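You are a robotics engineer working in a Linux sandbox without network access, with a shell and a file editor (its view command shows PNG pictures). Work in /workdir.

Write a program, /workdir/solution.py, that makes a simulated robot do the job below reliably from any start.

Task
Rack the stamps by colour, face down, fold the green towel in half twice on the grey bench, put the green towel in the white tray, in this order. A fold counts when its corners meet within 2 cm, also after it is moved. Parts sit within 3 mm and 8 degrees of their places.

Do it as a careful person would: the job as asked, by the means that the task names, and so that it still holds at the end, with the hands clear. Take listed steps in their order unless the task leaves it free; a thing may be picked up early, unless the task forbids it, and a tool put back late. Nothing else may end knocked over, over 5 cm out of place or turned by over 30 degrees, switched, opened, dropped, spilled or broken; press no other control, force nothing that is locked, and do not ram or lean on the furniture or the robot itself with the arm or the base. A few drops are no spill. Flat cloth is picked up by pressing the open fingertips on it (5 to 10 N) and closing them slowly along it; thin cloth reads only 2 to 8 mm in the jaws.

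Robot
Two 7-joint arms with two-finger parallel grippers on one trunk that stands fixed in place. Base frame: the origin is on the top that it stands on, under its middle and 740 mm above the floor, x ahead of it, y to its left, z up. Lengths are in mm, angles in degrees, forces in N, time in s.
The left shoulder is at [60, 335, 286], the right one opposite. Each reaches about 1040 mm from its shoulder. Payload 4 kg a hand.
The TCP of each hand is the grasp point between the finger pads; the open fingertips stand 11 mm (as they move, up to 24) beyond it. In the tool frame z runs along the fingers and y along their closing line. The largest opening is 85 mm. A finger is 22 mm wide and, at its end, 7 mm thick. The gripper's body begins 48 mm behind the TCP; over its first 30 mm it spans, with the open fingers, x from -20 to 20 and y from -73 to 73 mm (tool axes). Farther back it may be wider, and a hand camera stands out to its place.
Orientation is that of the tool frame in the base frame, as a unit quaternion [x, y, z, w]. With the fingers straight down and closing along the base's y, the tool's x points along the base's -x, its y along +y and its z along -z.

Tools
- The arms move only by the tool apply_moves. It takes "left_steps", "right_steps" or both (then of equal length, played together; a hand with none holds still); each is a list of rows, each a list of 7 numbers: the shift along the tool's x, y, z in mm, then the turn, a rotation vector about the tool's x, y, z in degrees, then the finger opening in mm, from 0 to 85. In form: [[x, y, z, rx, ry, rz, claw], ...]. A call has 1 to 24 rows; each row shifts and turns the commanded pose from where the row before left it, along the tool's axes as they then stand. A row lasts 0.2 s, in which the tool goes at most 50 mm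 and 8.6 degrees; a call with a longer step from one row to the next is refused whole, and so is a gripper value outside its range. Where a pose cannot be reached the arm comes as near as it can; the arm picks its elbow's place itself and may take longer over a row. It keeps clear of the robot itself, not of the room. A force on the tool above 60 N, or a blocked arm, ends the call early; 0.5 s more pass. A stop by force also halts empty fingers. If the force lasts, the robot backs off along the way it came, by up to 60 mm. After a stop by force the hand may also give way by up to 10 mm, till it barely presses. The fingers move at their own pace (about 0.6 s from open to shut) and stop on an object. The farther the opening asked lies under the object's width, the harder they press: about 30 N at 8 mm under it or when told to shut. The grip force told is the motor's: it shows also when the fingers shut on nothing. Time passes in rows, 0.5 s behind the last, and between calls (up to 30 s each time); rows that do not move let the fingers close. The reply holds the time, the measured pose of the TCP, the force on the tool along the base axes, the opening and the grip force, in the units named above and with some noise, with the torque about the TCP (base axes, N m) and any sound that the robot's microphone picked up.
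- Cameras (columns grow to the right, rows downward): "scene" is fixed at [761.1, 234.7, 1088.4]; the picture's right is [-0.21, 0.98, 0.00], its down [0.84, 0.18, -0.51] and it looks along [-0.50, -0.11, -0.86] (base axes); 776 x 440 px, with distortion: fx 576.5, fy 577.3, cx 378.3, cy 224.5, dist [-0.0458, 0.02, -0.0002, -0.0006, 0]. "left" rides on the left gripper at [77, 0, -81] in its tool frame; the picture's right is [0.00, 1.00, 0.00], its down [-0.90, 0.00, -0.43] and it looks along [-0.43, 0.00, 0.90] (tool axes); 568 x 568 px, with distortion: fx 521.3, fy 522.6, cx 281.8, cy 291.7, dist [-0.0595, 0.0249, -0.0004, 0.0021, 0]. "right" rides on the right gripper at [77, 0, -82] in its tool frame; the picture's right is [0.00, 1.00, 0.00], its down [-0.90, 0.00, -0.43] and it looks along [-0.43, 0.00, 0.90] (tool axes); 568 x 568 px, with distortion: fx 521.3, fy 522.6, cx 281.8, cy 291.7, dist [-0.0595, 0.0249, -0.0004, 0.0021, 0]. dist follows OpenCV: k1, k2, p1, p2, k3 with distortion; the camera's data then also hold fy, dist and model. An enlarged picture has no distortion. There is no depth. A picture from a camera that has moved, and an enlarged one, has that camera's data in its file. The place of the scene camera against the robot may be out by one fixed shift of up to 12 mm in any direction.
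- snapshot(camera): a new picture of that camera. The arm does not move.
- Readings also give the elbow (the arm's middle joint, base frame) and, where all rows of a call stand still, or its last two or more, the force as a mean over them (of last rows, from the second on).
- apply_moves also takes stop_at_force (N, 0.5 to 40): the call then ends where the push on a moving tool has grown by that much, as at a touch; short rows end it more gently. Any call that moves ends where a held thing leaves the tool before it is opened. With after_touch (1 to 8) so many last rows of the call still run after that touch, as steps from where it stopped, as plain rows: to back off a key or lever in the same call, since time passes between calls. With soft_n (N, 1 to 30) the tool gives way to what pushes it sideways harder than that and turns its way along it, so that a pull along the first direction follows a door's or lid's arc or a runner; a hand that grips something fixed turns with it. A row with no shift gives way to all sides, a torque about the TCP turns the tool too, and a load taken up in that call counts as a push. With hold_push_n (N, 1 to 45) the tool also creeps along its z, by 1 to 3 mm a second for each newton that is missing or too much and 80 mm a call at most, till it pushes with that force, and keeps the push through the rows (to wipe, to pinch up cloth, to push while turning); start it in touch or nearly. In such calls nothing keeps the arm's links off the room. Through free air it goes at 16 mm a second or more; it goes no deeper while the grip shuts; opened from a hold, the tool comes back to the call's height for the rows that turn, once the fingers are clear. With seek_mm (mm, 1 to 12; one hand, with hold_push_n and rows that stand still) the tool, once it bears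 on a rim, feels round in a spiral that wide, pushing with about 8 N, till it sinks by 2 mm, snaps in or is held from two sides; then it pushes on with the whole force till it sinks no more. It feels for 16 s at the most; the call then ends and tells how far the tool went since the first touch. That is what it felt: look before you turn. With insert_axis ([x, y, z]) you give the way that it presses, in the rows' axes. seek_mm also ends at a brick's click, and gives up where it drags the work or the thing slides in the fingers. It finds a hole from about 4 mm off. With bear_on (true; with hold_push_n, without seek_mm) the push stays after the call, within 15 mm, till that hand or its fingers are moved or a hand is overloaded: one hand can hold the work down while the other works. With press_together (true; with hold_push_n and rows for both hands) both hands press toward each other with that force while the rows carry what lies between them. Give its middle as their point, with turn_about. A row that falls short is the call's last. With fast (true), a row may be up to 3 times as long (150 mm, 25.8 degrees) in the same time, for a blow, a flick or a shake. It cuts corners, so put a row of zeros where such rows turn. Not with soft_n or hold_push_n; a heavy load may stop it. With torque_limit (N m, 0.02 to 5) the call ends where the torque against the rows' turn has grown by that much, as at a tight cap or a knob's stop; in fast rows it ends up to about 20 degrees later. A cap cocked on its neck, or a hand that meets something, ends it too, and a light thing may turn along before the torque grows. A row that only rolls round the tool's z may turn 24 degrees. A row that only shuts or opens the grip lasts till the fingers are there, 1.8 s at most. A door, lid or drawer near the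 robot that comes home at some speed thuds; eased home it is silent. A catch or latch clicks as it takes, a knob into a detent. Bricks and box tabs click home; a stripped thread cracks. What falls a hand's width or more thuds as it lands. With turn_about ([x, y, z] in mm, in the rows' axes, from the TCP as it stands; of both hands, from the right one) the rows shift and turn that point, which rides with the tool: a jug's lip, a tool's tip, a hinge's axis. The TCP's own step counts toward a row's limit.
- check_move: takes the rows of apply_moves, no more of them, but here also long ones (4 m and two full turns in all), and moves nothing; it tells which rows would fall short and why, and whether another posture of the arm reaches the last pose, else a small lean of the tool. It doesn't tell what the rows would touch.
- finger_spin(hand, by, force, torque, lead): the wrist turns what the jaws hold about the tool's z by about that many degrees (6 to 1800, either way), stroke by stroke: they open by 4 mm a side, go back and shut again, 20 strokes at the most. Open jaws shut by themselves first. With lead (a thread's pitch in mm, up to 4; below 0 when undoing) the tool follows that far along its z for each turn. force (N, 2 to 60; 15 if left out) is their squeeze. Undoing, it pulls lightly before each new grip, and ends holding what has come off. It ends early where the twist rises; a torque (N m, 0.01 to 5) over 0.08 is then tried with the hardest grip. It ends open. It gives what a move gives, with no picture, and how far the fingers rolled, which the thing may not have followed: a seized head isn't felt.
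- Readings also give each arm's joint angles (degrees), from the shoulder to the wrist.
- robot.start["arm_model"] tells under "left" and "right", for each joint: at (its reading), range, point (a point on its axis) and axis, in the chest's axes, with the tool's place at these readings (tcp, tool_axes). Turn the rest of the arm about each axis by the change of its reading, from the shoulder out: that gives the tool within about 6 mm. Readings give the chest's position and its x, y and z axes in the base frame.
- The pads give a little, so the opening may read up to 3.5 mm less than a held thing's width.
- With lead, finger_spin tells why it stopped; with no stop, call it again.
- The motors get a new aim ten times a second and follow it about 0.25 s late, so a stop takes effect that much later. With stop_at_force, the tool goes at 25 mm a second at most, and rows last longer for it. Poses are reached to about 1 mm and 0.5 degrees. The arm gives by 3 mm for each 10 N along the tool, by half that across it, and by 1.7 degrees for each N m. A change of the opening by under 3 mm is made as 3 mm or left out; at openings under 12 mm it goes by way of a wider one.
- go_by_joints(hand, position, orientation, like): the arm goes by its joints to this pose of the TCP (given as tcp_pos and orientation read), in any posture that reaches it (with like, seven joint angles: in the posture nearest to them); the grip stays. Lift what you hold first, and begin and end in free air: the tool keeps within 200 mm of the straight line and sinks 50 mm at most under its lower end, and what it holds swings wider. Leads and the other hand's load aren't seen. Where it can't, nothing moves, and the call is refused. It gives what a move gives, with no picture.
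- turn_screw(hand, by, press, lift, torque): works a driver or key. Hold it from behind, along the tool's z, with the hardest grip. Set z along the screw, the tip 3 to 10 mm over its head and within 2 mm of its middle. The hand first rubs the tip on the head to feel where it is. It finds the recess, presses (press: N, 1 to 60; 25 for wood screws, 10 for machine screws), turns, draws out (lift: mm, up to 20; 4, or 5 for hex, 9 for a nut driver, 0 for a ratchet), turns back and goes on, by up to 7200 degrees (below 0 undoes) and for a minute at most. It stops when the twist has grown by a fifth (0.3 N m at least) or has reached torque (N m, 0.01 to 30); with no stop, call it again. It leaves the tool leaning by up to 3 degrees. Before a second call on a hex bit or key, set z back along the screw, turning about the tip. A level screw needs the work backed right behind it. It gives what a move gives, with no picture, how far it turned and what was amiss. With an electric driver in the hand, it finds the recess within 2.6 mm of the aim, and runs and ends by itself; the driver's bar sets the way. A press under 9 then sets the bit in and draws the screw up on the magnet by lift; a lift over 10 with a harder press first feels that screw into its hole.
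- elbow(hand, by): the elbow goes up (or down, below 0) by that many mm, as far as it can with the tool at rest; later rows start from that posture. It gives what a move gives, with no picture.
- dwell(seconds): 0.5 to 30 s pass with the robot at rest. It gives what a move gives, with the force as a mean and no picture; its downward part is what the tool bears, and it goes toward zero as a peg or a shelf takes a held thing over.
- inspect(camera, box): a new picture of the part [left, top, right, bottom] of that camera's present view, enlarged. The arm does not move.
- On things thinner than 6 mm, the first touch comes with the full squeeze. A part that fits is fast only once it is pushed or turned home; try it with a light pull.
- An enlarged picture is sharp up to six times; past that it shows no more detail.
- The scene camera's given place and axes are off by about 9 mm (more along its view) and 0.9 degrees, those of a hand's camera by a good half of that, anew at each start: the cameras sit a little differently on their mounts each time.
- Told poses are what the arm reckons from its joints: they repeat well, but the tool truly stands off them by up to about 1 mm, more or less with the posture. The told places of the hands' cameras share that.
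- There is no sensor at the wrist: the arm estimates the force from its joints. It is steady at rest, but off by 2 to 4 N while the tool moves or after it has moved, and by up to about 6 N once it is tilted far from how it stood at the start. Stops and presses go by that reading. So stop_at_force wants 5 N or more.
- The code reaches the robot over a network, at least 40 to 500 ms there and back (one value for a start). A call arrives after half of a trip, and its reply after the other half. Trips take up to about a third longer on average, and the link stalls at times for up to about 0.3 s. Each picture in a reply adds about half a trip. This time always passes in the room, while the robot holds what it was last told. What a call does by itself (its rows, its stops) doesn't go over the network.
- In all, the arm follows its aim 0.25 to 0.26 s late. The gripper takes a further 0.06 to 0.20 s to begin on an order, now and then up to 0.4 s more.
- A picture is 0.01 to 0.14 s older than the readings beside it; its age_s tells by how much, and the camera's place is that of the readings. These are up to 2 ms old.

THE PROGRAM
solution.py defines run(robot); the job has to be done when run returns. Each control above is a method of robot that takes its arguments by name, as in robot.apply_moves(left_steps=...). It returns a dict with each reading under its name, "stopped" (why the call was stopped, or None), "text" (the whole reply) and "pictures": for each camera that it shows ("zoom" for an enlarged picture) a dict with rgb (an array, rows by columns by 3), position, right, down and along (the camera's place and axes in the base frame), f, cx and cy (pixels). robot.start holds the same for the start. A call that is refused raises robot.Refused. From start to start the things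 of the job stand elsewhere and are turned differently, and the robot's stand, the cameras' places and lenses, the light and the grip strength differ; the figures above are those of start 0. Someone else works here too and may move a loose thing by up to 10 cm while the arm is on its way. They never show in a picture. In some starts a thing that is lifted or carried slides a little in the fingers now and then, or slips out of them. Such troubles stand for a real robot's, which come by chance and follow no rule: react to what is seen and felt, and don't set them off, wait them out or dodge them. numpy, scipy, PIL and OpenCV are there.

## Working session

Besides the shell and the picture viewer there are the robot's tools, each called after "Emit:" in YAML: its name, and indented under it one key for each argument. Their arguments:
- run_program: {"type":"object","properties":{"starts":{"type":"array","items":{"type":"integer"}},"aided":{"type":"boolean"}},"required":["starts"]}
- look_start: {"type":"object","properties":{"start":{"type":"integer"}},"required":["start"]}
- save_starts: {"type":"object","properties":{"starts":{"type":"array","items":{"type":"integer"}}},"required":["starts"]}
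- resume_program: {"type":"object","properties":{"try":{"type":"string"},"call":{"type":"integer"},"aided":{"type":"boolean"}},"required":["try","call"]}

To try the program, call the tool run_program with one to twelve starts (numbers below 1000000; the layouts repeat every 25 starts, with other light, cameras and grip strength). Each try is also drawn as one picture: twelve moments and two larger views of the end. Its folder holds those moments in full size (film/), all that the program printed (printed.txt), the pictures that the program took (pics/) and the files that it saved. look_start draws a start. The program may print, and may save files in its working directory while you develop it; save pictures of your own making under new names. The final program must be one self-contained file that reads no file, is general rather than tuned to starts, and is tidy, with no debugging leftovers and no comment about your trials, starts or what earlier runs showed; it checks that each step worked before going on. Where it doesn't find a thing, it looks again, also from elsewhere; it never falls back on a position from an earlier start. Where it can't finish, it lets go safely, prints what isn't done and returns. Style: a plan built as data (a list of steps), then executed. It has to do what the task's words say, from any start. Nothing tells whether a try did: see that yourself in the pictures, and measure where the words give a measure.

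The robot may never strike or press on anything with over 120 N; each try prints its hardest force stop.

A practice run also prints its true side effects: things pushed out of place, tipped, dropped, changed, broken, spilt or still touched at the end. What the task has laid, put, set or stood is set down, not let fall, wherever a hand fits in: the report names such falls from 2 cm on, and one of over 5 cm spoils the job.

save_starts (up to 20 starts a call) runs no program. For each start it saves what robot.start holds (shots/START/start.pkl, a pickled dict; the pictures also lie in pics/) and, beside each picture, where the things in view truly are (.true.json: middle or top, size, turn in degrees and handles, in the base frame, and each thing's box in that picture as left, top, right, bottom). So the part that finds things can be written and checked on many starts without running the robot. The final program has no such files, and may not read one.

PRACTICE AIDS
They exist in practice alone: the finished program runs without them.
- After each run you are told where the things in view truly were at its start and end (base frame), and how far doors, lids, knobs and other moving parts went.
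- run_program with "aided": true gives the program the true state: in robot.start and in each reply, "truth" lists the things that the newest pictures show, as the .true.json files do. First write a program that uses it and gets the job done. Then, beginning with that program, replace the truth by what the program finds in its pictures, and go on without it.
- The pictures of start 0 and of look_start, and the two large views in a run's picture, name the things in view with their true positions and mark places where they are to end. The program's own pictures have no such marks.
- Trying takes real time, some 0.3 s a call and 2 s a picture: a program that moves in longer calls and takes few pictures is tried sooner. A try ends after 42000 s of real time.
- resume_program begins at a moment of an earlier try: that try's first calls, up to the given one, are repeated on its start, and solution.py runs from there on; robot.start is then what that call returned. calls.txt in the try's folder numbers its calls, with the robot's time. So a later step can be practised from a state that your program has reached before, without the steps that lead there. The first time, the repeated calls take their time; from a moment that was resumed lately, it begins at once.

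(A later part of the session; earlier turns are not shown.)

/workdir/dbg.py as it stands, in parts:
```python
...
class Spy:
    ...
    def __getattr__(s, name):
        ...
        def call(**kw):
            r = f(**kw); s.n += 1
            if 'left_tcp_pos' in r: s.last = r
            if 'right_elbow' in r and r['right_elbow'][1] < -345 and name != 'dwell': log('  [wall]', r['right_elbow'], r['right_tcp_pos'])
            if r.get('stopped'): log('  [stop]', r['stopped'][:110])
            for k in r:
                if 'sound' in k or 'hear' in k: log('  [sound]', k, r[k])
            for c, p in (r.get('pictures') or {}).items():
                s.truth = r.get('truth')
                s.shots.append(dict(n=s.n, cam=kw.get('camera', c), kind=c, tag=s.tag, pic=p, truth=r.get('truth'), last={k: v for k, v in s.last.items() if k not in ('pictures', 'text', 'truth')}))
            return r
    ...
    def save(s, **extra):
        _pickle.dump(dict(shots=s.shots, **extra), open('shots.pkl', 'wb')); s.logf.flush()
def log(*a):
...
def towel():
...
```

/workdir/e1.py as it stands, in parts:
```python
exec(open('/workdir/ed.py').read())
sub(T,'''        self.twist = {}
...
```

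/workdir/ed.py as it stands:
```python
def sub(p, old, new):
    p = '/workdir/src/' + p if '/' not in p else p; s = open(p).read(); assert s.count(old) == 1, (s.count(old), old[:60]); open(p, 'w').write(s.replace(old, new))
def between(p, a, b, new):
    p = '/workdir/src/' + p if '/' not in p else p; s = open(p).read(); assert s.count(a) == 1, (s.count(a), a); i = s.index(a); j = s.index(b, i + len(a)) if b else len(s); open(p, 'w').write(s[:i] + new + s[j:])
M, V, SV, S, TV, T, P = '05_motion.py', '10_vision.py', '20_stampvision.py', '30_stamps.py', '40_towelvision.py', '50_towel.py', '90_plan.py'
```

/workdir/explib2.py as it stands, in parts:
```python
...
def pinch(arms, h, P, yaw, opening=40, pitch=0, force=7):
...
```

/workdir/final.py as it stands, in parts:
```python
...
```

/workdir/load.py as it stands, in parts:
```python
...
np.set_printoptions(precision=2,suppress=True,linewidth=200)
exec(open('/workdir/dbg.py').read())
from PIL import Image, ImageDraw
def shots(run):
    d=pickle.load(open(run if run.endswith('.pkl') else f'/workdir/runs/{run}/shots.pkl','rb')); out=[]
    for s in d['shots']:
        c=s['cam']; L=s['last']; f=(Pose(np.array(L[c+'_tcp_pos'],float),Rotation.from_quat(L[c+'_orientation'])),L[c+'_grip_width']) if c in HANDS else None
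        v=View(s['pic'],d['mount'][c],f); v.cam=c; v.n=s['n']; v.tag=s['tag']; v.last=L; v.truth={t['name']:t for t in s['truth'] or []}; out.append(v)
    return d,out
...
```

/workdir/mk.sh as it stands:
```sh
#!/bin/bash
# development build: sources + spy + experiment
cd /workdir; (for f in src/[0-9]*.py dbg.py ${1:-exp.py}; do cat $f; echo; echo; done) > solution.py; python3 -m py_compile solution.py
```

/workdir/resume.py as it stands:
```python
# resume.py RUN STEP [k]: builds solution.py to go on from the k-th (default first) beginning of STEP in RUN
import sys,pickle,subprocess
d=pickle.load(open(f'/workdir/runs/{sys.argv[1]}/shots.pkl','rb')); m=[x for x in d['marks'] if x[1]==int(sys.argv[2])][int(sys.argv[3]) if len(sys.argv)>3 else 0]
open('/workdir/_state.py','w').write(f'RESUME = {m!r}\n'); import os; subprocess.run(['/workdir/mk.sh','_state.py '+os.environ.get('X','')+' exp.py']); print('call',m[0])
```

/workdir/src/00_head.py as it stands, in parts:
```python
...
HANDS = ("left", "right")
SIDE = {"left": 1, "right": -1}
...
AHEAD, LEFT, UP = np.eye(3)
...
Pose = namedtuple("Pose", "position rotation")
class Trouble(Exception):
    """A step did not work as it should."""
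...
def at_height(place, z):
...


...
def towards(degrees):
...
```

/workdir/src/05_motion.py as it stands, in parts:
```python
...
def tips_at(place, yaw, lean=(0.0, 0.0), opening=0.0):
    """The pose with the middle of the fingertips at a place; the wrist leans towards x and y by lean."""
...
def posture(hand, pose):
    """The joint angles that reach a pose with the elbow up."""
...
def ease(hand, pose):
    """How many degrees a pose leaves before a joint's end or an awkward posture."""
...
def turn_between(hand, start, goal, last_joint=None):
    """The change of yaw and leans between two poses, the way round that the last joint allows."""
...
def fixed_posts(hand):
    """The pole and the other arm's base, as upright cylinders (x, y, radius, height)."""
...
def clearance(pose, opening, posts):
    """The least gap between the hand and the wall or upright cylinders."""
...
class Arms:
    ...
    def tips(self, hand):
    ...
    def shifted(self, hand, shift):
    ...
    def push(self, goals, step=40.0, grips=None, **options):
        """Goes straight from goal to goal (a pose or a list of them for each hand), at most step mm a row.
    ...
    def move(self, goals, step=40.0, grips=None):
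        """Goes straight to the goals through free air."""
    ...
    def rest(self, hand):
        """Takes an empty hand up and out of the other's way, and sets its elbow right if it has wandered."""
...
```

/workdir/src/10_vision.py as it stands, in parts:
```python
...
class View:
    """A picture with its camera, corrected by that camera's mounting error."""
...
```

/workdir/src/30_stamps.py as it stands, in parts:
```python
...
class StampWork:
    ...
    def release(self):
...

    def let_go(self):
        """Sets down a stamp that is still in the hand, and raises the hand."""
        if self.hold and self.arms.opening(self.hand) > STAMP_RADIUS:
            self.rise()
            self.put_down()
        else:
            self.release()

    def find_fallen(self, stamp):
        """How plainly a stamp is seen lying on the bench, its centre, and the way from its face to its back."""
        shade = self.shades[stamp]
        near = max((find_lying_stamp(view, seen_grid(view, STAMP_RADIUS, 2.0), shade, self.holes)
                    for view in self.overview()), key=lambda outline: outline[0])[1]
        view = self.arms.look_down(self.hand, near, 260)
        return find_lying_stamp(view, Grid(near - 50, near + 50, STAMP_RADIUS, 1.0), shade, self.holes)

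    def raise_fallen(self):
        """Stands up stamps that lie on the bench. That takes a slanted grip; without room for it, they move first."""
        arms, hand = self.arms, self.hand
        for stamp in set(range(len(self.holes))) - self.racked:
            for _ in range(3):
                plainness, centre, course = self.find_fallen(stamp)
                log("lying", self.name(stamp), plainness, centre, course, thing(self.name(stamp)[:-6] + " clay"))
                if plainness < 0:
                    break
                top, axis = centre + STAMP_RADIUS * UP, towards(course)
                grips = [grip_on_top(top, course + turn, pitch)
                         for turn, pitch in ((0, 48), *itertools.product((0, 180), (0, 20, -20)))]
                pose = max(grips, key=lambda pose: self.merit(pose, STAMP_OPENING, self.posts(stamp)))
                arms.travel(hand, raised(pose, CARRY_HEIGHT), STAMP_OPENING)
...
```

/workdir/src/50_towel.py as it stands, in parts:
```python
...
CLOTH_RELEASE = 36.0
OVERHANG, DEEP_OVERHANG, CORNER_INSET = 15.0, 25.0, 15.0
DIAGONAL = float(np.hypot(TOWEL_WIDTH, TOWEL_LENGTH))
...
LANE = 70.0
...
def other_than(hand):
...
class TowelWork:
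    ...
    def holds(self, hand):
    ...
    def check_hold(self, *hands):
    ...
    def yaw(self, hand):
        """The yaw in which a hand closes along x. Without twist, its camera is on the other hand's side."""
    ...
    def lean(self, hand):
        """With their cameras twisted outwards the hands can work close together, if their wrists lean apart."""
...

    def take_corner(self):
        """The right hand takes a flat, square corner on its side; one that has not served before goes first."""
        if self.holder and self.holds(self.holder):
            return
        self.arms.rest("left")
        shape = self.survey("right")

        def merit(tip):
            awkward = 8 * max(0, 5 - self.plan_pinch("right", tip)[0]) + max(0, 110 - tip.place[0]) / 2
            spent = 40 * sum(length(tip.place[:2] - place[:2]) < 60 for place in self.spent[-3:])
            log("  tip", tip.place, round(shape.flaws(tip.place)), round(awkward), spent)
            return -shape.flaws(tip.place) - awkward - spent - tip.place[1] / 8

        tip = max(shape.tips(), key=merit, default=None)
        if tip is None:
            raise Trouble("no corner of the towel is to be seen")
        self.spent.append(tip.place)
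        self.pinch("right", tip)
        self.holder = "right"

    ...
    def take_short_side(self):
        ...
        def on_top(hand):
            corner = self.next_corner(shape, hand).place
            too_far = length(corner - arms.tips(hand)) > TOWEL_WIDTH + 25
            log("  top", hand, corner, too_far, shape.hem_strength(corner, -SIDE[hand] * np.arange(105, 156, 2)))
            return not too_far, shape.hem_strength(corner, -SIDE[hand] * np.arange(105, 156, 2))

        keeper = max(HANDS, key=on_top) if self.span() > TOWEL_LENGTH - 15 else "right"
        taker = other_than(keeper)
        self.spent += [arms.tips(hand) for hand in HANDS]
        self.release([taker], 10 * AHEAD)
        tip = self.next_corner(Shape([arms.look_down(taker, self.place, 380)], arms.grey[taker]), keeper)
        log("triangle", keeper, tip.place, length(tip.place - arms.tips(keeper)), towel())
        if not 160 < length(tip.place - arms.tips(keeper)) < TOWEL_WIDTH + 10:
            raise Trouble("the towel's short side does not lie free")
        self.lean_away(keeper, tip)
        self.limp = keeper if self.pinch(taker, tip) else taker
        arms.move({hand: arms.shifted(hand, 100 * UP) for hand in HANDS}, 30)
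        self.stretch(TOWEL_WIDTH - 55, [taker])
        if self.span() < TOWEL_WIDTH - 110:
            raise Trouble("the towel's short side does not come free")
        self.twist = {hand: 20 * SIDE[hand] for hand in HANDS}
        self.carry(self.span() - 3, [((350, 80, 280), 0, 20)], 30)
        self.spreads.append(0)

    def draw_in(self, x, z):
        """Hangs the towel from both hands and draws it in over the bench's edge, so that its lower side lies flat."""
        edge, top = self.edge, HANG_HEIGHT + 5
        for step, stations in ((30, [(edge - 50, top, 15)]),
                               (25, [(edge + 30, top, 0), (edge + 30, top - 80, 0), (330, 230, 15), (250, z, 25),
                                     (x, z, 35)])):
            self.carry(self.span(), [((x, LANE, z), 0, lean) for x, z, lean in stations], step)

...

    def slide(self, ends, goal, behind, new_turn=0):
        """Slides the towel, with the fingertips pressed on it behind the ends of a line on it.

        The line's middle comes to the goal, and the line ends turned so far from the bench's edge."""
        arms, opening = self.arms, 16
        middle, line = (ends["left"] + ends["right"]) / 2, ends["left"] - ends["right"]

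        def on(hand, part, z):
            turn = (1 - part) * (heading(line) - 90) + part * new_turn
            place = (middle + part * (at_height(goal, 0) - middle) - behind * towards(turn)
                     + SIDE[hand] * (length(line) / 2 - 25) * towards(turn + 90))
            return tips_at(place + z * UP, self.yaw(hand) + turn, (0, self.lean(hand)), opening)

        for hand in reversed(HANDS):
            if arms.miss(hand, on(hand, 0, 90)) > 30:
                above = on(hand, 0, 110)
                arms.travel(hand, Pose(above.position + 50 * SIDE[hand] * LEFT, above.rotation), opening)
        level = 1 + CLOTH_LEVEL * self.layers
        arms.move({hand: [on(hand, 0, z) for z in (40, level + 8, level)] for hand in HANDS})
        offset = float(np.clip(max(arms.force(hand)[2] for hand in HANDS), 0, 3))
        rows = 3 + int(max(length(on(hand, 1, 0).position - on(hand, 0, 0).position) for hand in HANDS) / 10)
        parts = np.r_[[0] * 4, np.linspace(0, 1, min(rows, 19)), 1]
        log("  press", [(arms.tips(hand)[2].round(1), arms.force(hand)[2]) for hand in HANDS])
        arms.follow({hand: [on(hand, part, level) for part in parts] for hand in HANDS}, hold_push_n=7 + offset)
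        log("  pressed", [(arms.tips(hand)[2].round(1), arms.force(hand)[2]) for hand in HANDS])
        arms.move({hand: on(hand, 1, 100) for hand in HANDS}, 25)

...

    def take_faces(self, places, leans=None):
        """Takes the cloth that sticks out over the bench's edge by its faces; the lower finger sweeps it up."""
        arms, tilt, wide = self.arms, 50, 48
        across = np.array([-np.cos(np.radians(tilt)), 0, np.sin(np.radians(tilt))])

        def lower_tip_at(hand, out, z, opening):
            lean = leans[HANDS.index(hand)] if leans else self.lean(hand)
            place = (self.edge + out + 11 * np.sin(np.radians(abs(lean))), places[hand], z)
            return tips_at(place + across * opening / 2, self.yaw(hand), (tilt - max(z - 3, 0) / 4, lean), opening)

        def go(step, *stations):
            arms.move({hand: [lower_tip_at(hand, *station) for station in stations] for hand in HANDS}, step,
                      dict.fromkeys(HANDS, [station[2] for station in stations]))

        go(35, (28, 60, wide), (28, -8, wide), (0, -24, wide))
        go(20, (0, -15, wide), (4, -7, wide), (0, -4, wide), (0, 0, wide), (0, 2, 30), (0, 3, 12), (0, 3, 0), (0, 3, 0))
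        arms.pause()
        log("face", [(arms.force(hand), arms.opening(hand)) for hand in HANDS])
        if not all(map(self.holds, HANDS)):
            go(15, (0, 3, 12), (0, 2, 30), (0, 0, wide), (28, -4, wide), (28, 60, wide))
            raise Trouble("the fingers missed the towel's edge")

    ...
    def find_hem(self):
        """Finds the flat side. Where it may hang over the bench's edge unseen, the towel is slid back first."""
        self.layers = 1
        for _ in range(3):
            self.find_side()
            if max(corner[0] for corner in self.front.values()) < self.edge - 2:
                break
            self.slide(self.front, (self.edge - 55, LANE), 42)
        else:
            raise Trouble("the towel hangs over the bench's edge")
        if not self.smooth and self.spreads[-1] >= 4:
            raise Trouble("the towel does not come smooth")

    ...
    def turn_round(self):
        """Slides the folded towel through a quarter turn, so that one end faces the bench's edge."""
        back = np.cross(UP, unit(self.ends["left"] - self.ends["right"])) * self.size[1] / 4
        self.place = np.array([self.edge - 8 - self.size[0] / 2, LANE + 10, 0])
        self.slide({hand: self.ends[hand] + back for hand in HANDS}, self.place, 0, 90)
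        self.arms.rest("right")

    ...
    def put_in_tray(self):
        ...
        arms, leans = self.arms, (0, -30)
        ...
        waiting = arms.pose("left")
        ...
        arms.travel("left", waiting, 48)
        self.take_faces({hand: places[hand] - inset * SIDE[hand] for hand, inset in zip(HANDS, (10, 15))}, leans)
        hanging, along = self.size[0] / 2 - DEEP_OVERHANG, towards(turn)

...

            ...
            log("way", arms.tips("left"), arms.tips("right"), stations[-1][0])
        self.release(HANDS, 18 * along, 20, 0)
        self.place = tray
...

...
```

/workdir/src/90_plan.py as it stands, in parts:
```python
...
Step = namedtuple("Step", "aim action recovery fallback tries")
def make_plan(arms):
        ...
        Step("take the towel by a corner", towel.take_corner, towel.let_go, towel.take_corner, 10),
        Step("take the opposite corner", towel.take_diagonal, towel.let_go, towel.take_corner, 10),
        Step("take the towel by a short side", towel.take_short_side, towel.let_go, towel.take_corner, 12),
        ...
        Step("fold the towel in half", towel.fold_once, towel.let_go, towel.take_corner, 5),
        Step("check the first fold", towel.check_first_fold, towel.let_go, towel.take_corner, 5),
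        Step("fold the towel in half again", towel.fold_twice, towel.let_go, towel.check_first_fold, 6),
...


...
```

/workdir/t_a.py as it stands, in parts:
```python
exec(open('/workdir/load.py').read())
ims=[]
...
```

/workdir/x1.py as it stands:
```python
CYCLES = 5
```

```bash
cd /workdir && cat > e2.py <<'EOF'
exec(open('/workdir/ed.py').read())
sub(T, '''    def take_corner(self):
        """The right hand takes a flat, square corner on its side; one that has not served before goes first."""
        if self.holder and self.holds(self.holder):
''', '''    def keep(self, hand):
        """Leaves the towel to one hand: the other lets go and makes room."""
        other, self.holder = other_than(hand), hand
        if self.holds(other):
            self.release([other])
        self.arms.rest(other)

    def keep_corner(self):
        """Prepares to start afresh from a corner that is still held, the limp one if may be, but once only."""
        fresh = [hand for hand in HANDS if self.holds(hand) and hand != self.kept]
        if not fresh:
            return self.let_go()
        self.kept = self.limp if self.limp in fresh else fresh[0]
        log("keep", self.kept, self.limp, fresh)
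        self.keep(self.kept)

    def take_corner(self):
        """The right hand takes a flat, square corner on its side; one that has not served before goes first."""
        self.layers, self.limp = 1, None
        if self.holder and self.holds(self.holder):
''')
sub(T, '''        self.spent += [arms.tips(hand) for hand in HANDS]
        self.release([taker], 10 * AHEAD)
''', '''        self.spent += [arms.tips(hand) for hand in HANDS]
        self.kept = keeper
        self.release([taker], 10 * AHEAD)
''')
sub(T, '''        self.limp = keeper if self.pinch(taker, tip) else taker
''', '''        self.limp = keeper if self.pinch(taker, tip) else taker
        self.kept = None
''')
between(T, '''    def let_go(self):''', None, '''    def let_go(self):
        """Lays down on the bench whatever the hands hold of the towel, and takes them away.

        An unfolded towel that is up in the air may hang beyond the bench's edge, so it is first lifted clear."""
        arms = self.arms
        holding = [hand for hand in HANDS if self.holds(hand)]
        for hand in HANDS:
            if hand not in holding:
                arms.rest(hand)
        if not holding:
            return
        middle = self.middle(holding)
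        if self.layers == 1 and middle[2] > 50:
            hand = max(holding, key=arms.opening)
            self.keep(hand)
            holding, y = [hand], LANE + 90 * SIDE[hand]
            self.place = np.array([300, y - 50, 0])
            way = {hand: [tips_at(place, self.yaw(hand), (10, 0))
                          for place in ((330, y + 70, DIAGONAL - 20), (290, y - 170, 20))]}
        else:
            goal = np.clip(middle, (250, -100, 20), (self.edge - 100, 250, 20))
            way = {hand: [arms.shifted(hand, at_height(goal, z) - middle) for z in (max(middle[2], 20), 20)]
                   for hand in holding}
        arms.push(way, 25)
        self.spent += [arms.tips(hand) for hand in holding]
        self.release(holding)
        for hand in holding:
            arms.rest(hand)
''')
sub(T, "self.spreads[-1] >= 4:\n            raise Trouble(\"the towel does not come smooth\")", "self.spreads[-1] >= 4:\n            raise Trouble(\"the towel does not come smooth\")")
sub(T, "if not self.smooth and self.spreads[-1] >= 4:", "if self.spreads[-1] >= (6 if self.smooth else 4):")
sub(T, "def slide(self, ends, goal, behind, new_turn=0):", "def slide(self, ends, goal, behind, new_turn=0, lean=None):")
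sub(T, "self.yaw(hand) + turn, (0, self.lean(hand)), opening)", "self.yaw(hand) + turn, lean or (0, self.lean(hand)), opening)")
sub(T, "self.place, 0, 90)", "self.place, 0, 90, (10, -8))")
sub(T, "[(edge - 50, top, 15)]", "[(edge - 50, top, 10)]")
sub(T, "OVERHANG, DEEP_OVERHANG, CORNER_INSET = 15.0, 25.0, 15.0", "OVERHANG, DEEP_OVERHANG, CORNER_INSET = 15.0, 32.0, 15.0")
sub(T, "def take_faces(self, places, leans=None):", "def take_faces(self, places, overhang=OVERHANG, leans=None):")
sub(T, "arms, tilt, wide = self.arms, 50, 48", "arms, tilt, wide, clear = self.arms, 50, 48, overhang + 13")
sub(T, "go(35, (28, 60, wide), (28, -8, wide), (0, -24, wide))", "go(35, (clear, 60, wide), (clear, -8, wide), (clear - 28, -24, wide), (0, -24, wide))")
sub(T, "(28, -4, wide), (28, 60, wide))", "(clear, -4, wide), (clear, 60, wide))")
sub(T, '''        self.take_faces({hand: places[hand] - inset * SIDE[hand] for hand, inset in zip(HANDS, (10, 15))}, leans)
''', '''        self.take_faces({"left": places["left"] - 10, "right": places["right"] + 15}, DEEP_OVERHANG, leans)
''')
sub(T, "self.release(HANDS, 18 * along, 20, 0)", "self.release(HANDS, (DEEP_OVERHANG - 5) * along, 20, 0)")
between(P, '''        Step("take the opposite corner"''', '''        Step("check the first fold"''', '''        Step("take the opposite corner", towel.take_diagonal, towel.keep_corner, towel.take_corner, 15),
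        Step("take the towel by a short side", towel.take_short_side, towel.keep_corner, towel.take_corner, 15),
        Step("spread the towel", towel.spread, towel.keep_corner, towel.take_corner, 15),
        Step("find the towel's flat side", towel.find_hem, towel.let_go, towel.take_corner, 12),
        Step("take the towel's flat side", towel.take_hem, towel.let_go, towel.find_hem, 12),
        Step("lay half of the towel down", towel.lay_half, towel.lay_down, towel.find_hem, 30),
        Step("fold the towel in half", towel.fold_once, towel.let_go, towel.take_corner, 5),
        Step("turn the folded towel", towel.turn_round, towel.let_go, towel.check_first_fold, 5),
''')
D='/workdir/dbg.py'
sub(D, "tag=s.tag, pic=p, truth", "tag=s.tag, pic=dict(p, rgb=cv2.imencode('.jpg', np.ascontiguousarray(p['rgb'][..., ::-1]).astype('uint8'), [cv2.IMWRITE_JPEG_QUALITY, 95])[1]), truth")
sub(D, "        _pickle.dump(dict(shots=s.shots, **extra), open('shots.pkl', 'wb')); s.logf.flush()", "        _pickle.dump(dict(shots=[x for x in s.shots if x['tag'] == '' or x['tag'] > 2], **extra), open('shots.pkl', 'wb')); _pickle.dump(extra, open('marks.pkl', 'wb')); s.logf.flush()")
sub('/workdir/resume.py', "/shots.pkl", "/marks.pkl")
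sub('/workdir/load.py', "v=View(s['pic'],d['mount'][c],f)", "v=View(dict(s['pic'],rgb=cv2.imdecode(s['pic']['rgb'],1)[...,::-1]),d['mount'][c],f)")
EOF
python3 e2.py && cat > k1.py <<'EOF'
exec(open('/workdir/load.py').read())
edge=450
def chk(hand,poses,name):
    out=[]
    for a,b in zip(poses,poses[1:]):
        t=turn_between(hand,a,b); ps=[between(a,b,t,p) for p in np.linspace(0,1,9)]; e=[ease(hand,p) for p in ps]; k=np.argmin(e)
        out.append(f"e{min(e):.0f} c{min(clearance(p,0,fixed_posts(hand)) for p in ps):.0f} t{t[0]:.0f}"+(str(posture(hand,ps[k]).round()) if min(e)<6 else ''))
    print(name,hand,' | '.join(out))
if __name__=='__main__':
  for hand in HANDS:
    side=SIDE[hand]; x,y,top=edge-145,90-60*side,DIAGONAL-15
    for tw in (0,20*side):
        pose=lambda place,yaw,a,o:tips_at(place,yaw*side+tw,(a,o*side))
        chk(hand,[pose((x+45,y,top),180,0,22),pose((edge+40,y,top),180,-15,22),pose((edge+40,y,top-110),180,-10,20),pose((140,y,340),180,35,5),pose((180,y+140*side,290),135,35,0),pose((x,85+360*side,130),90,18,-8)],'trail')
    P=lambda x,z,l:tips_at((x,70+side*131,z),90*side,(l,0))
    chk(hand,[P(400,390,10),P(480,390,0),P(480,310,0),P(330,230,15),P(250,245,25),P(170,245,35),P(175,165,25),P(275,95,0),P(300,65,20),P(328,30,38),P(340,16,45),P(375,16,45),P(375,126,45)],'lay')
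    chk(hand,[tips_at(np.array([260+35*p,70+10*p,z])+side*122*towards(90+90*p),90*side+90*p,(10,-8)) for p,z in ((0,100),(0,0),(.3,0),(.6,0),(1,0),(1,100))],'turn')
    y=70+90*side
    for tw in (0,20*side,-180,90*side): chk(hand,[tips_at(p,90*side+tw,(10,0)) for p in ((330,y+70,DIAGONAL-20),(290,y-170,20))],'letgo')
EOF
python3 k1.py; cat src/10_vision.py | head -50
```

```text
trail left e4 c257 t0[ 31.   4.   0.  73. -19.  91. -33.] | e12 c343 t0 | e11 c111 t0 | e9 c111 t-45 | e9 c204 t-45
trail left e4 c256 t0[ 31.   4.   0.  73. -19.  91. -53.] | e12 c343 t0 | e11 c111 t-0 | e9 c111 t-45 | e9 c206 t-45
lay left e11 c372 t0 | e17 c417 t0 | e14 c322 t0 | e11 c262 t0 | e10 c208 t0 | e10 c189 t0 | e6 c189 t0 | e6 c213 t0 | e25 c270 t0 | e37 c315 t0 | e31 c326 t0 | e20 c357 t0
turn left e12 c191 t0 | e7 c164 t27 | e7 c119 t27 | e7 c68 t36 | e16 c68 t0
letgo left e-0 c183 t0[ 17.   5.   0.  69.  -3. 115.  72.]
letgo left e-0 c186 t0[ 17.   5.   0.  69.  -3. 115.  52.]
letgo left e-0 c183 t0[  17.    5.    0.   69.   -3.  115. -108.]
letgo left e-0 c172 t0[ 17.   5.   0.  69.  -3. 115. -18.]
trail right e20 c238 t0 | e20 c316 t0 | e18 c111 t0 | e18 c111 t45 | e19 c110 t45
trail right e20 c230 t0 | e20 c316 t-0 | e18 c115 t0 | e18 c115 t45 | e19 c113 t45
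lay right e8 c306 t0 | e14 c306 t0 | e22 c274 t0 | e20 c204 t0 | e19 c137 t0 | e19 c116 t0 | e19 c116 t0 | e21 c161 t0 | e36 c215 t0 | e31 c266 t0 | e26 c279 t0 | e15 c306 t0
turn right e15 c161 t0 | e15 c161 t27 | e23 c217 t27 | e15 c246 t36 | e15 c270 t0
letgo right e-9 c177 t0[ 49.  32.   0.  29.  -9. 124.  36.]
letgo right e-9 c180 t0[ 49.  32.   0.  29.  -9. 124.  16.]
letgo right e-9 c143 t0[  49.   32.    0.   29.   -9.  124. -144.]
letgo right e-9 c185 t0[ 49.  32.   0.  29.  -9. 124. -54.]
# ---------------------------------------------------------------- pictures

class View:
    """A picture with its camera, corrected by that camera's mounting error."""

    def __init__(self, picture, mount=None, fingers=None):
        self.picture, self.fingers = picture, fingers
        self.rgb = np.asarray(picture["rgb"], np.float32)
        self.focal = np.array([picture["f"], picture.get("fy", picture["f"])], float)
        self.middle = np.array([picture["cx"], picture["cy"]], float) - 0.5
        self.lens = np.array(picture.get("dist", np.zeros(5)), float)
        self.remount(np.zeros(6) if mount is None else mount)

    def remount(self, mount):
        """mount: the camera's shift (mm) and turn (degrees) in its own axes."""
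        told = np.array([self.picture[k] for k in ("right", "down", "along")], float).T
        self.origin = np.array(self.picture["position"], float) + told @ mount[:3]
        self.axes = told @ Rotation.from_rotvec(mount[3:6], degrees=True).as_matrix()

    def pixels(self, points):
        local = (np.asarray(points, float) - self.origin) @ self.axes
        depth = np.maximum(local[..., 2], 1e-3)
        x, y = np.clip(local[..., 0] / depth, -2, 2), np.clip(local[..., 1] / depth, -2, 2)
        k1, k2, p1, p2, k3 = self.lens
        r2 = x * x + y * y
        gain = 1 + r2 * (k1 + r2 * (k2 + r2 * k3))
        bent = [x * gain + 2 * p1 * x * y + p2 * (r2 + 2 * x * x),
                y * gain + p1 * (r2 + 2 * y * y) + 2 * p2 * x * y]
        return np.stack(bent, -1) * self.focal + self.middle

    def shows(self, points, margin=0):
        at = self.pixels(points)
        size = np.array(self.rgb.shape[1::-1])
        return np.all((at >= margin) & (at <= size - 1 - margin), -1)

    def sees(self, points):
        """Whether points lie in the picture, and not behind the fingers of the camera's own hand."""
        if self.fingers is None:
            return self.shows(points, 2)
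        pose, opening = self.fingers
        axes = pose.rotation.as_matrix()
        eye, rays = (self.origin - pose.position) @ axes, (points - self.origin) @ axes
        passing = eye + rays * ((tip_reach(opening) - eye[2]) / np.maximum(rays[..., 2:], 1e-3))
        behind, aside = 15 - passing[..., 0], np.abs(passing[..., 1]) - opening / 2
        return self.shows(points, 2) & ~((behind > 0) & (aside > -3) & (aside < 12 + behind))

    def sample(self, points, image=None):
        """The values of the picture (or of an image like it) at a grid of points."""
        at = self.pixels(points).astype(np.float32)
        return cv2.remap(self.rgb if image is None else image, at[..., 0], at[..., 1],
```

```bash
cd /workdir && grep -n "def keep\|def let_go\|DEEP_OVERHANG, \|clear = " src/50_towel.py && grep -n "turn the folded" src/90_plan.py && cat > k2.py <<'EOF'
__name__='x'
exec(open('/workdir/k1.py').read())
for hand in HANDS:
    side=SIDE[hand]; y=70+90*side
    for tw in (0,20*side,-180,90*side,45*side):
        chk(hand,[tips_at(p,90*side+tw,l) for p,l in (((350,y,250),(20,0)),((350,90-60*side,DIAGONAL-20),(0,22*side)),((300,y-60,200),(10,0)),((290,y-170,20),(10,0)))],'letgo')
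EOF
python3 k2.py
```

```text
5:OVERHANG, DEEP_OVERHANG, CORNER_INSET = 15.0, 32.0, 15.0
170:    def keep(self, hand):
177:    def keep_corner(self):
378:        arms, tilt, wide, clear = self.arms, 50, 48, overhang + 13
543:        self.take_faces({"left": places["left"] - 10, "right": places["right"] + 15}, DEEP_OVERHANG, leans)
544:        hanging, along = self.size[0] / 2 - DEEP_OVERHANG, towards(turn)
575:    def let_go(self):
23:        Step("turn the folded towel", towel.turn_round, towel.let_go, towel.check_first_fold, 5),
letgo left e4 c268 t0[ 31.   4.   0.  74. -19.  90.  57.] | e4 c238 t0[ 32.   4.   0.  79. -17.  88.  57.] | e15 c183 t0
letgo left e4 c271 t0[ 31.   4.   0.  74. -19.  90.  37.] | e4 c237 t0[ 32.   4.   0.  79. -17.  88.  37.] | e15 c186 t0
letgo left e4 c271 t0[  31.    4.    0.   74.  -19.   90. -123.] | e4 c238 t0[  32.    4.    0.   79.  -17.   88. -123.] | e15 c183 t0
letgo left e4 c257 t0[ 31.   4.   0.  74. -19.  90. -33.] | e4 c237 t0[ 32.   4.   0.  79. -17.  88. -33.] | e15 c172 t0
letgo left e4 c277 t0[ 31.   4.   0.  74. -19.  90.  12.] | e4 c240 t0[ 32.   4.   0.  79. -17.  88.  12.] | e15 c188 t0
letgo right e22 c231 t0 | e14 c231 t0 | e13 c177 t0
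letgo right e22 c237 t0 | e14 c232 t0 | e13 c180 t0
letgo right e22 c242 t0 | e14 c233 t0 | e13 c143 t0
letgo right e22 c238 t0 | e14 c228 t0 | e13 c185 t0
letgo right e22 c236 t0 | e14 c236 t0 | e13 c185 t0
```

```bash
cd /workdir && cat > e3.py <<'EOF'
exec(open('/workdir/ed.py').read())
between(T, '''    def trail(self, hand):''', '''        other, held = other_than(hand), arms.tips(hand)''', '''    def hang(self, hand, yaw):
        """Lifts the towel with one hand till it hangs free over the bench."""
        position, rotation = self.arms.pose(hand)
        top = np.array([self.edge - 95, 90 - 60 * SIDE[hand], DIAGONAL - 15])
        halfway = np.array([self.edge - 125, (position[1] + top[1]) / 2, max(position[2], 220)])
        self.arms.move({hand: [Pose(halfway, rotation), tips_at(top, yaw, (0, 22 * SIDE[hand]))]}, 30)
        return top

    def trail(self, hand):
        """Hangs the towel from a hand and trails it along the bench; gives the tip that comes last.

        It is drawn in over the bench's edge, which wipes that tip out flat."""
        arms, side, x, out = self.arms, SIDE[hand], self.edge - 145, self.edge + 40
        self.place = np.array([x, 85 + 120 * side, 0])
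        _, y, top = self.hang(hand, 180 * side + self.twist[hand])
        self.check_hold(hand)
        way = [((out, y, top), 180, -15, 22), ((out, y, top - 110), 180, -10, 20), ((140, y, 340), 180, 35, 5),
               ((180, y + 140 * side, 290), 135, 35, 0), ((x, 85 + 360 * side, 130), 90, 18, -8)]
        arms.move({hand: [tips_at(place, yaw * side + self.twist[hand], (ahead, outward * side))
                          for place, yaw, ahead, outward in way]}, 25)
''')
between(T, '''            hand = max(holding, key=arms.opening)''', '''        else:
            goal = np.clip(middle''', '''            hand = max(holding, key=arms.opening)
            self.keep(hand)
            self.hang(hand, self.yaw(hand))
            holding, self.place = [hand], np.array([self.edge - 150, LANE, 0])
            way = {hand: [tips_at(self.place + (0, y, z), self.yaw(hand), (10, 0)) for y, z in ((0, 200), (-130, 20))]}
''')
EOF
python3 e3.py && python3 final.py && echo "CYCLES = 6" > x1.py && ./mk.sh "x1.py exp.py"; cat exp.py | head
```

```text
1729 lines
undefined {'trouble', 'further'}
unused []
def run(robot):
    import traceback
    robot = Spy(robot); arms = Arms(robot); plan = make_plan(arms); at = 0
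    if "RESUME" in globals():
        robot.n, at, state = RESUME; arms.reading = robot.dwell(seconds=0.5)
        for k, d in _pickle.loads(state).items(): vars(owners(plan)[k]).update(d)
    try:
        if "prepare" in globals(): prepare(robot, arms, plan)
        if "ONCE" in globals(): plan = [s._replace(tries=1) if k > 4 else s for k, s in enumerate(plan)]
        for step in execute(plan, (Trouble, robot.Refused, ValueError, IndexError), at)[:1]: log("NOT DONE", step.aim)
```

```bash
cd /workdir && echo "CYCLES = 3" > x1.py && ./mk.sh "x1.py exp.py"
```

```text
(no output)
```

Emit:
run_program:
  starts: [187,193,208]
  aided: true

```text
start 187: the program ran to its end; ended at 892 s after 555 calls; force stops 0; side effects: none; picture: runs/063_start187/film.png
truly, at the start (base frame, mm): red clay stamp middle [382.0, -82.0, 25.0], turned -93.0 degrees; orange clay stamp middle [306.0, -110.0, 25.0], turned -127.0 degrees; yellow clay stamp middle [387.0, -182.0, 25.0], turned -127.0 degrees; green clay stamp middle [255.0, -56.0, 25.0], turned 97.0 degrees; blue clay stamp middle [270.0, -207.0, 25.0], turned 76.0 degrees; purple clay stamp middle [234.0, -294.0, 25.0], turned -47.0 degrees; pink clay stamp middle [343.0, -248.0, 25.0], turned 112.0 degrees; white clay stamp middle [327.0, -166.0, 25.0], turned -27.0 degrees; black clay stamp middle [231.0, -127.0, 25.0], turned -55.0 degrees; green towel middle [197.0, 190.0, 22.0], its own corners [[298.0, 252.0, 1.0], [200.0, 219.0, 1.0], [59.0, 237.0, 1.0], [157.0, 43.0, 1.0]], 28% lying open; grey bench top [100.0, 150.0, 0.0], turned 90.0 degrees; towel tray top [250.0, 510.0, 4.0], turned 90.0 degrees
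truly, at the end (base frame, mm): red clay stamp middle [96.0, -214.0, 33.0], turned -138.0 degrees; orange clay stamp middle [96.0, -170.0, 33.0], turned -112.0 degrees; yellow clay stamp middle [96.0, -127.0, 33.0], turned -126.0 degrees; green clay stamp middle [140.0, -214.0, 33.0], turned -143.0 degrees; blue clay stamp middle [140.0, -171.0, 33.0], turned 76.0 degrees; purple clay stamp middle [140.0, -126.0, 33.0], turned -47.0 degrees; pink clay stamp middle [183.0, -214.0, 33.0], turned 97.0 degrees; white clay stamp middle [183.0, -170.0, 33.0], turned -28.0 degrees; black clay stamp middle [184.0, -125.0, 33.0], turned -57.0 degrees; green towel middle [320.0, 14.0, 19.0], its own corners [[371.0, 90.0, 8.0], [341.0, 59.0, 3.0], [299.0, 108.0, 1.0], [347.0, 102.0, 1.0]], 18% lying open; grey bench top [100.0, 150.0, 0.0], turned 90.0 degrees; towel tray top [250.0, 510.0, 4.0], turned 90.0 degrees; white tray middle [250.0, 510.0, 15.0], turned 90.0 degrees
lay half of the towel down: the towel's side was not smooth when it was taken
turn the folded towel: stopped in row 3 (left hand): the held thing left the tool; the commanded pose is now the measured one
fold the towel in half again: the left hand did not get to [155. 168.  35.]
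check the first fold: the towel's corners do not meet
take the opposite corner: the towel does not trail out
take the opposite corner: the towel does not trail out

start 193: the program ran to its end; ended at 1066 s after 564 calls; force stops 0; side effects: none; picture: runs/063_start193/film.png
truly, at the start (base frame, mm): red clay stamp middle [265.0, -38.0, 25.0], turned -86.0 degrees; orange clay stamp middle [240.0, -220.0, 25.0], turned 74.0 degrees; yellow clay stamp middle [371.0, -77.0, 25.0], turned -107.0 degrees; green clay stamp middle [179.0, -42.0, 25.0], turned -139.0 degrees; blue clay stamp middle [220.0, -168.0, 25.0], turned -106.0 degrees; purple clay stamp middle [335.0, -133.0, 25.0], turned 101.0 degrees; pink clay stamp middle [292.0, -298.0, 25.0], turned 121.0 degrees; white clay stamp middle [196.0, -345.0, 25.0], turned -14.0 degrees; black clay stamp middle [274.0, -137.0, 25.0], turned -11.0 degrees; green towel middle [160.0, 160.0, 19.0], its own corners [[250.0, 249.0, 1.0], [161.0, 201.0, 1.0], [11.0, 178.0, 1.0], [166.0, 1.0, 1.0]], 30% lying open; grey bench top [100.0, 150.0, 0.0], turned 90.0 degrees; towel tray top [250.0, 510.0, 4.0], turned 90.0 degrees
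truly, at the end (base frame, mm): red clay stamp middle [96.0, -214.0, 33.0], turned -40.0 degrees; orange clay stamp middle [96.0, -171.0, 33.0], turned 88.0 degrees; yellow clay stamp middle [96.0, -125.0, 33.0], turned -107.0 degrees; green clay stamp middle [141.0, -214.0, 33.0], turned -35.0 degrees; blue clay stamp middle [139.0, -170.0, 33.0], turned -106.0 degrees; purple clay stamp middle [139.0, -126.0, 33.0], turned 101.0 degrees; pink clay stamp middle [185.0, -214.0, 33.0], turned 122.0 degrees; white clay stamp middle [184.0, -170.0, 33.0], turned -74.0 degrees; black clay stamp middle [184.0, -126.0, 33.0], turned -11.0 degrees; green towel middle [229.0, 91.0, 4.0], its own corners [[158.0, 175.0, 14.0], [150.0, 177.0, 2.0], [150.0, 178.0, 4.0], [146.0, 174.0, 5.0]], 26% lying open; grey bench top [100.0, 150.0, 0.0], turned 90.0 degrees; towel tray top [250.0, 510.0, 4.0], turned 90.0 degrees; white tray middle [250.0, 510.0, 15.0], turned 90.0 degrees
turn the folded towel: stopped in row 3 (left hand): the held thing left the tool; the commanded pose is now the measured one
put the towel in the tray: the left hand did not get to [240. 168.  32.]
put the towel in the tray: the left hand did not get to [240. 168.  32.]
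put the towel in the tray: the left hand did not get to [241. 167.  32.]
put the towel in the tray: the left hand did not get to [240. 168.  32.]
put the towel in the tray: the left hand did not get to [241. 168.  32.]

start 208: the program ran to its end; ended at 1364 s after 749 calls; force stops 0; side effects: none; picture: runs/063_start208/film.png
truly, at the start (base frame, mm): red clay stamp middle [276.0, 44.0, 25.0], turned 140.0 degrees; orange clay stamp middle [145.0, -313.0, 25.0], turned -144.0 degrees; yellow clay stamp middle [377.0, -142.0, 25.0], turned 73.0 degrees; green clay stamp middle [220.0, -27.0, 25.0], turned -33.0 degrees; blue clay stamp middle [235.0, -145.0, 25.0], turned 164.0 degrees; purple clay stamp middle [294.0, -155.0, 25.0], turned 120.0 degrees; pink clay stamp middle [367.0, -224.0, 25.0], turned -127.0 degrees; white clay stamp middle [249.0, -292.0, 25.0], turned 108.0 degrees; black clay stamp middle [221.0, -74.0, 25.0], turned -73.0 degrees; green towel middle [113.0, 172.0, 20.0], its own corners [[229.0, 218.0, 1.0], [136.0, 204.0, 1.0], [-22.0, 244.0, 1.0], [31.0, 55.0, 1.0]], 28% lying open; towel tray top [250.0, 510.0, 4.0], turned 90.0 degrees
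truly, at the end (base frame, mm): red clay stamp middle [97.0, -214.0, 33.0], turned 80.0 degrees; orange clay stamp middle [96.0, -170.0, 33.0], turned -156.0 degrees; yellow clay stamp middle [96.0, -125.0, 33.0], turned 73.0 degrees; green clay stamp middle [140.0, -214.0, 33.0], turned -63.0 degrees; blue clay stamp middle [140.0, -169.0, 33.0], turned 163.0 degrees; purple clay stamp middle [140.0, -127.0, 33.0], turned 121.0 degrees; pink clay stamp middle [184.0, -214.0, 33.0], turned -128.0 degrees; white clay stamp middle [185.0, -170.0, 33.0], turned 94.0 degrees; black clay stamp middle [184.0, -125.0, 33.0], turned -73.0 degrees; green towel middle [240.0, 91.0, 4.0], its own corners [[175.0, 185.0, 1.0], [168.0, 183.0, 13.0], [168.0, 184.0, 8.0], [171.0, 181.0, 6.0]], 27% lying open; grey bench top [100.0, 150.0, 0.0], turned 90.0 degrees; towel tray top [250.0, 510.0, 4.0], turned 90.0 degrees; white tray middle [250.0, 510.0, 15.0], turned 90.0 degrees
take the towel by a short side: the towel's short side does not lie free
lay half of the towel down: a corner of the towel is rolled up
lay half of the towel down: the towel's side was not smooth when it was taken
lay half of the towel down: a corner of the towel is rolled up
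find the towel's flat side: the towel does not come smooth
turn the folded towel: stopped in row 3 (left hand): the held thing left the tool; the commanded pose is now the measured one
fold the towel in half again: the left hand did not get to [159. 171.  35.]
check the first fold: the towel's corners do not meet
```

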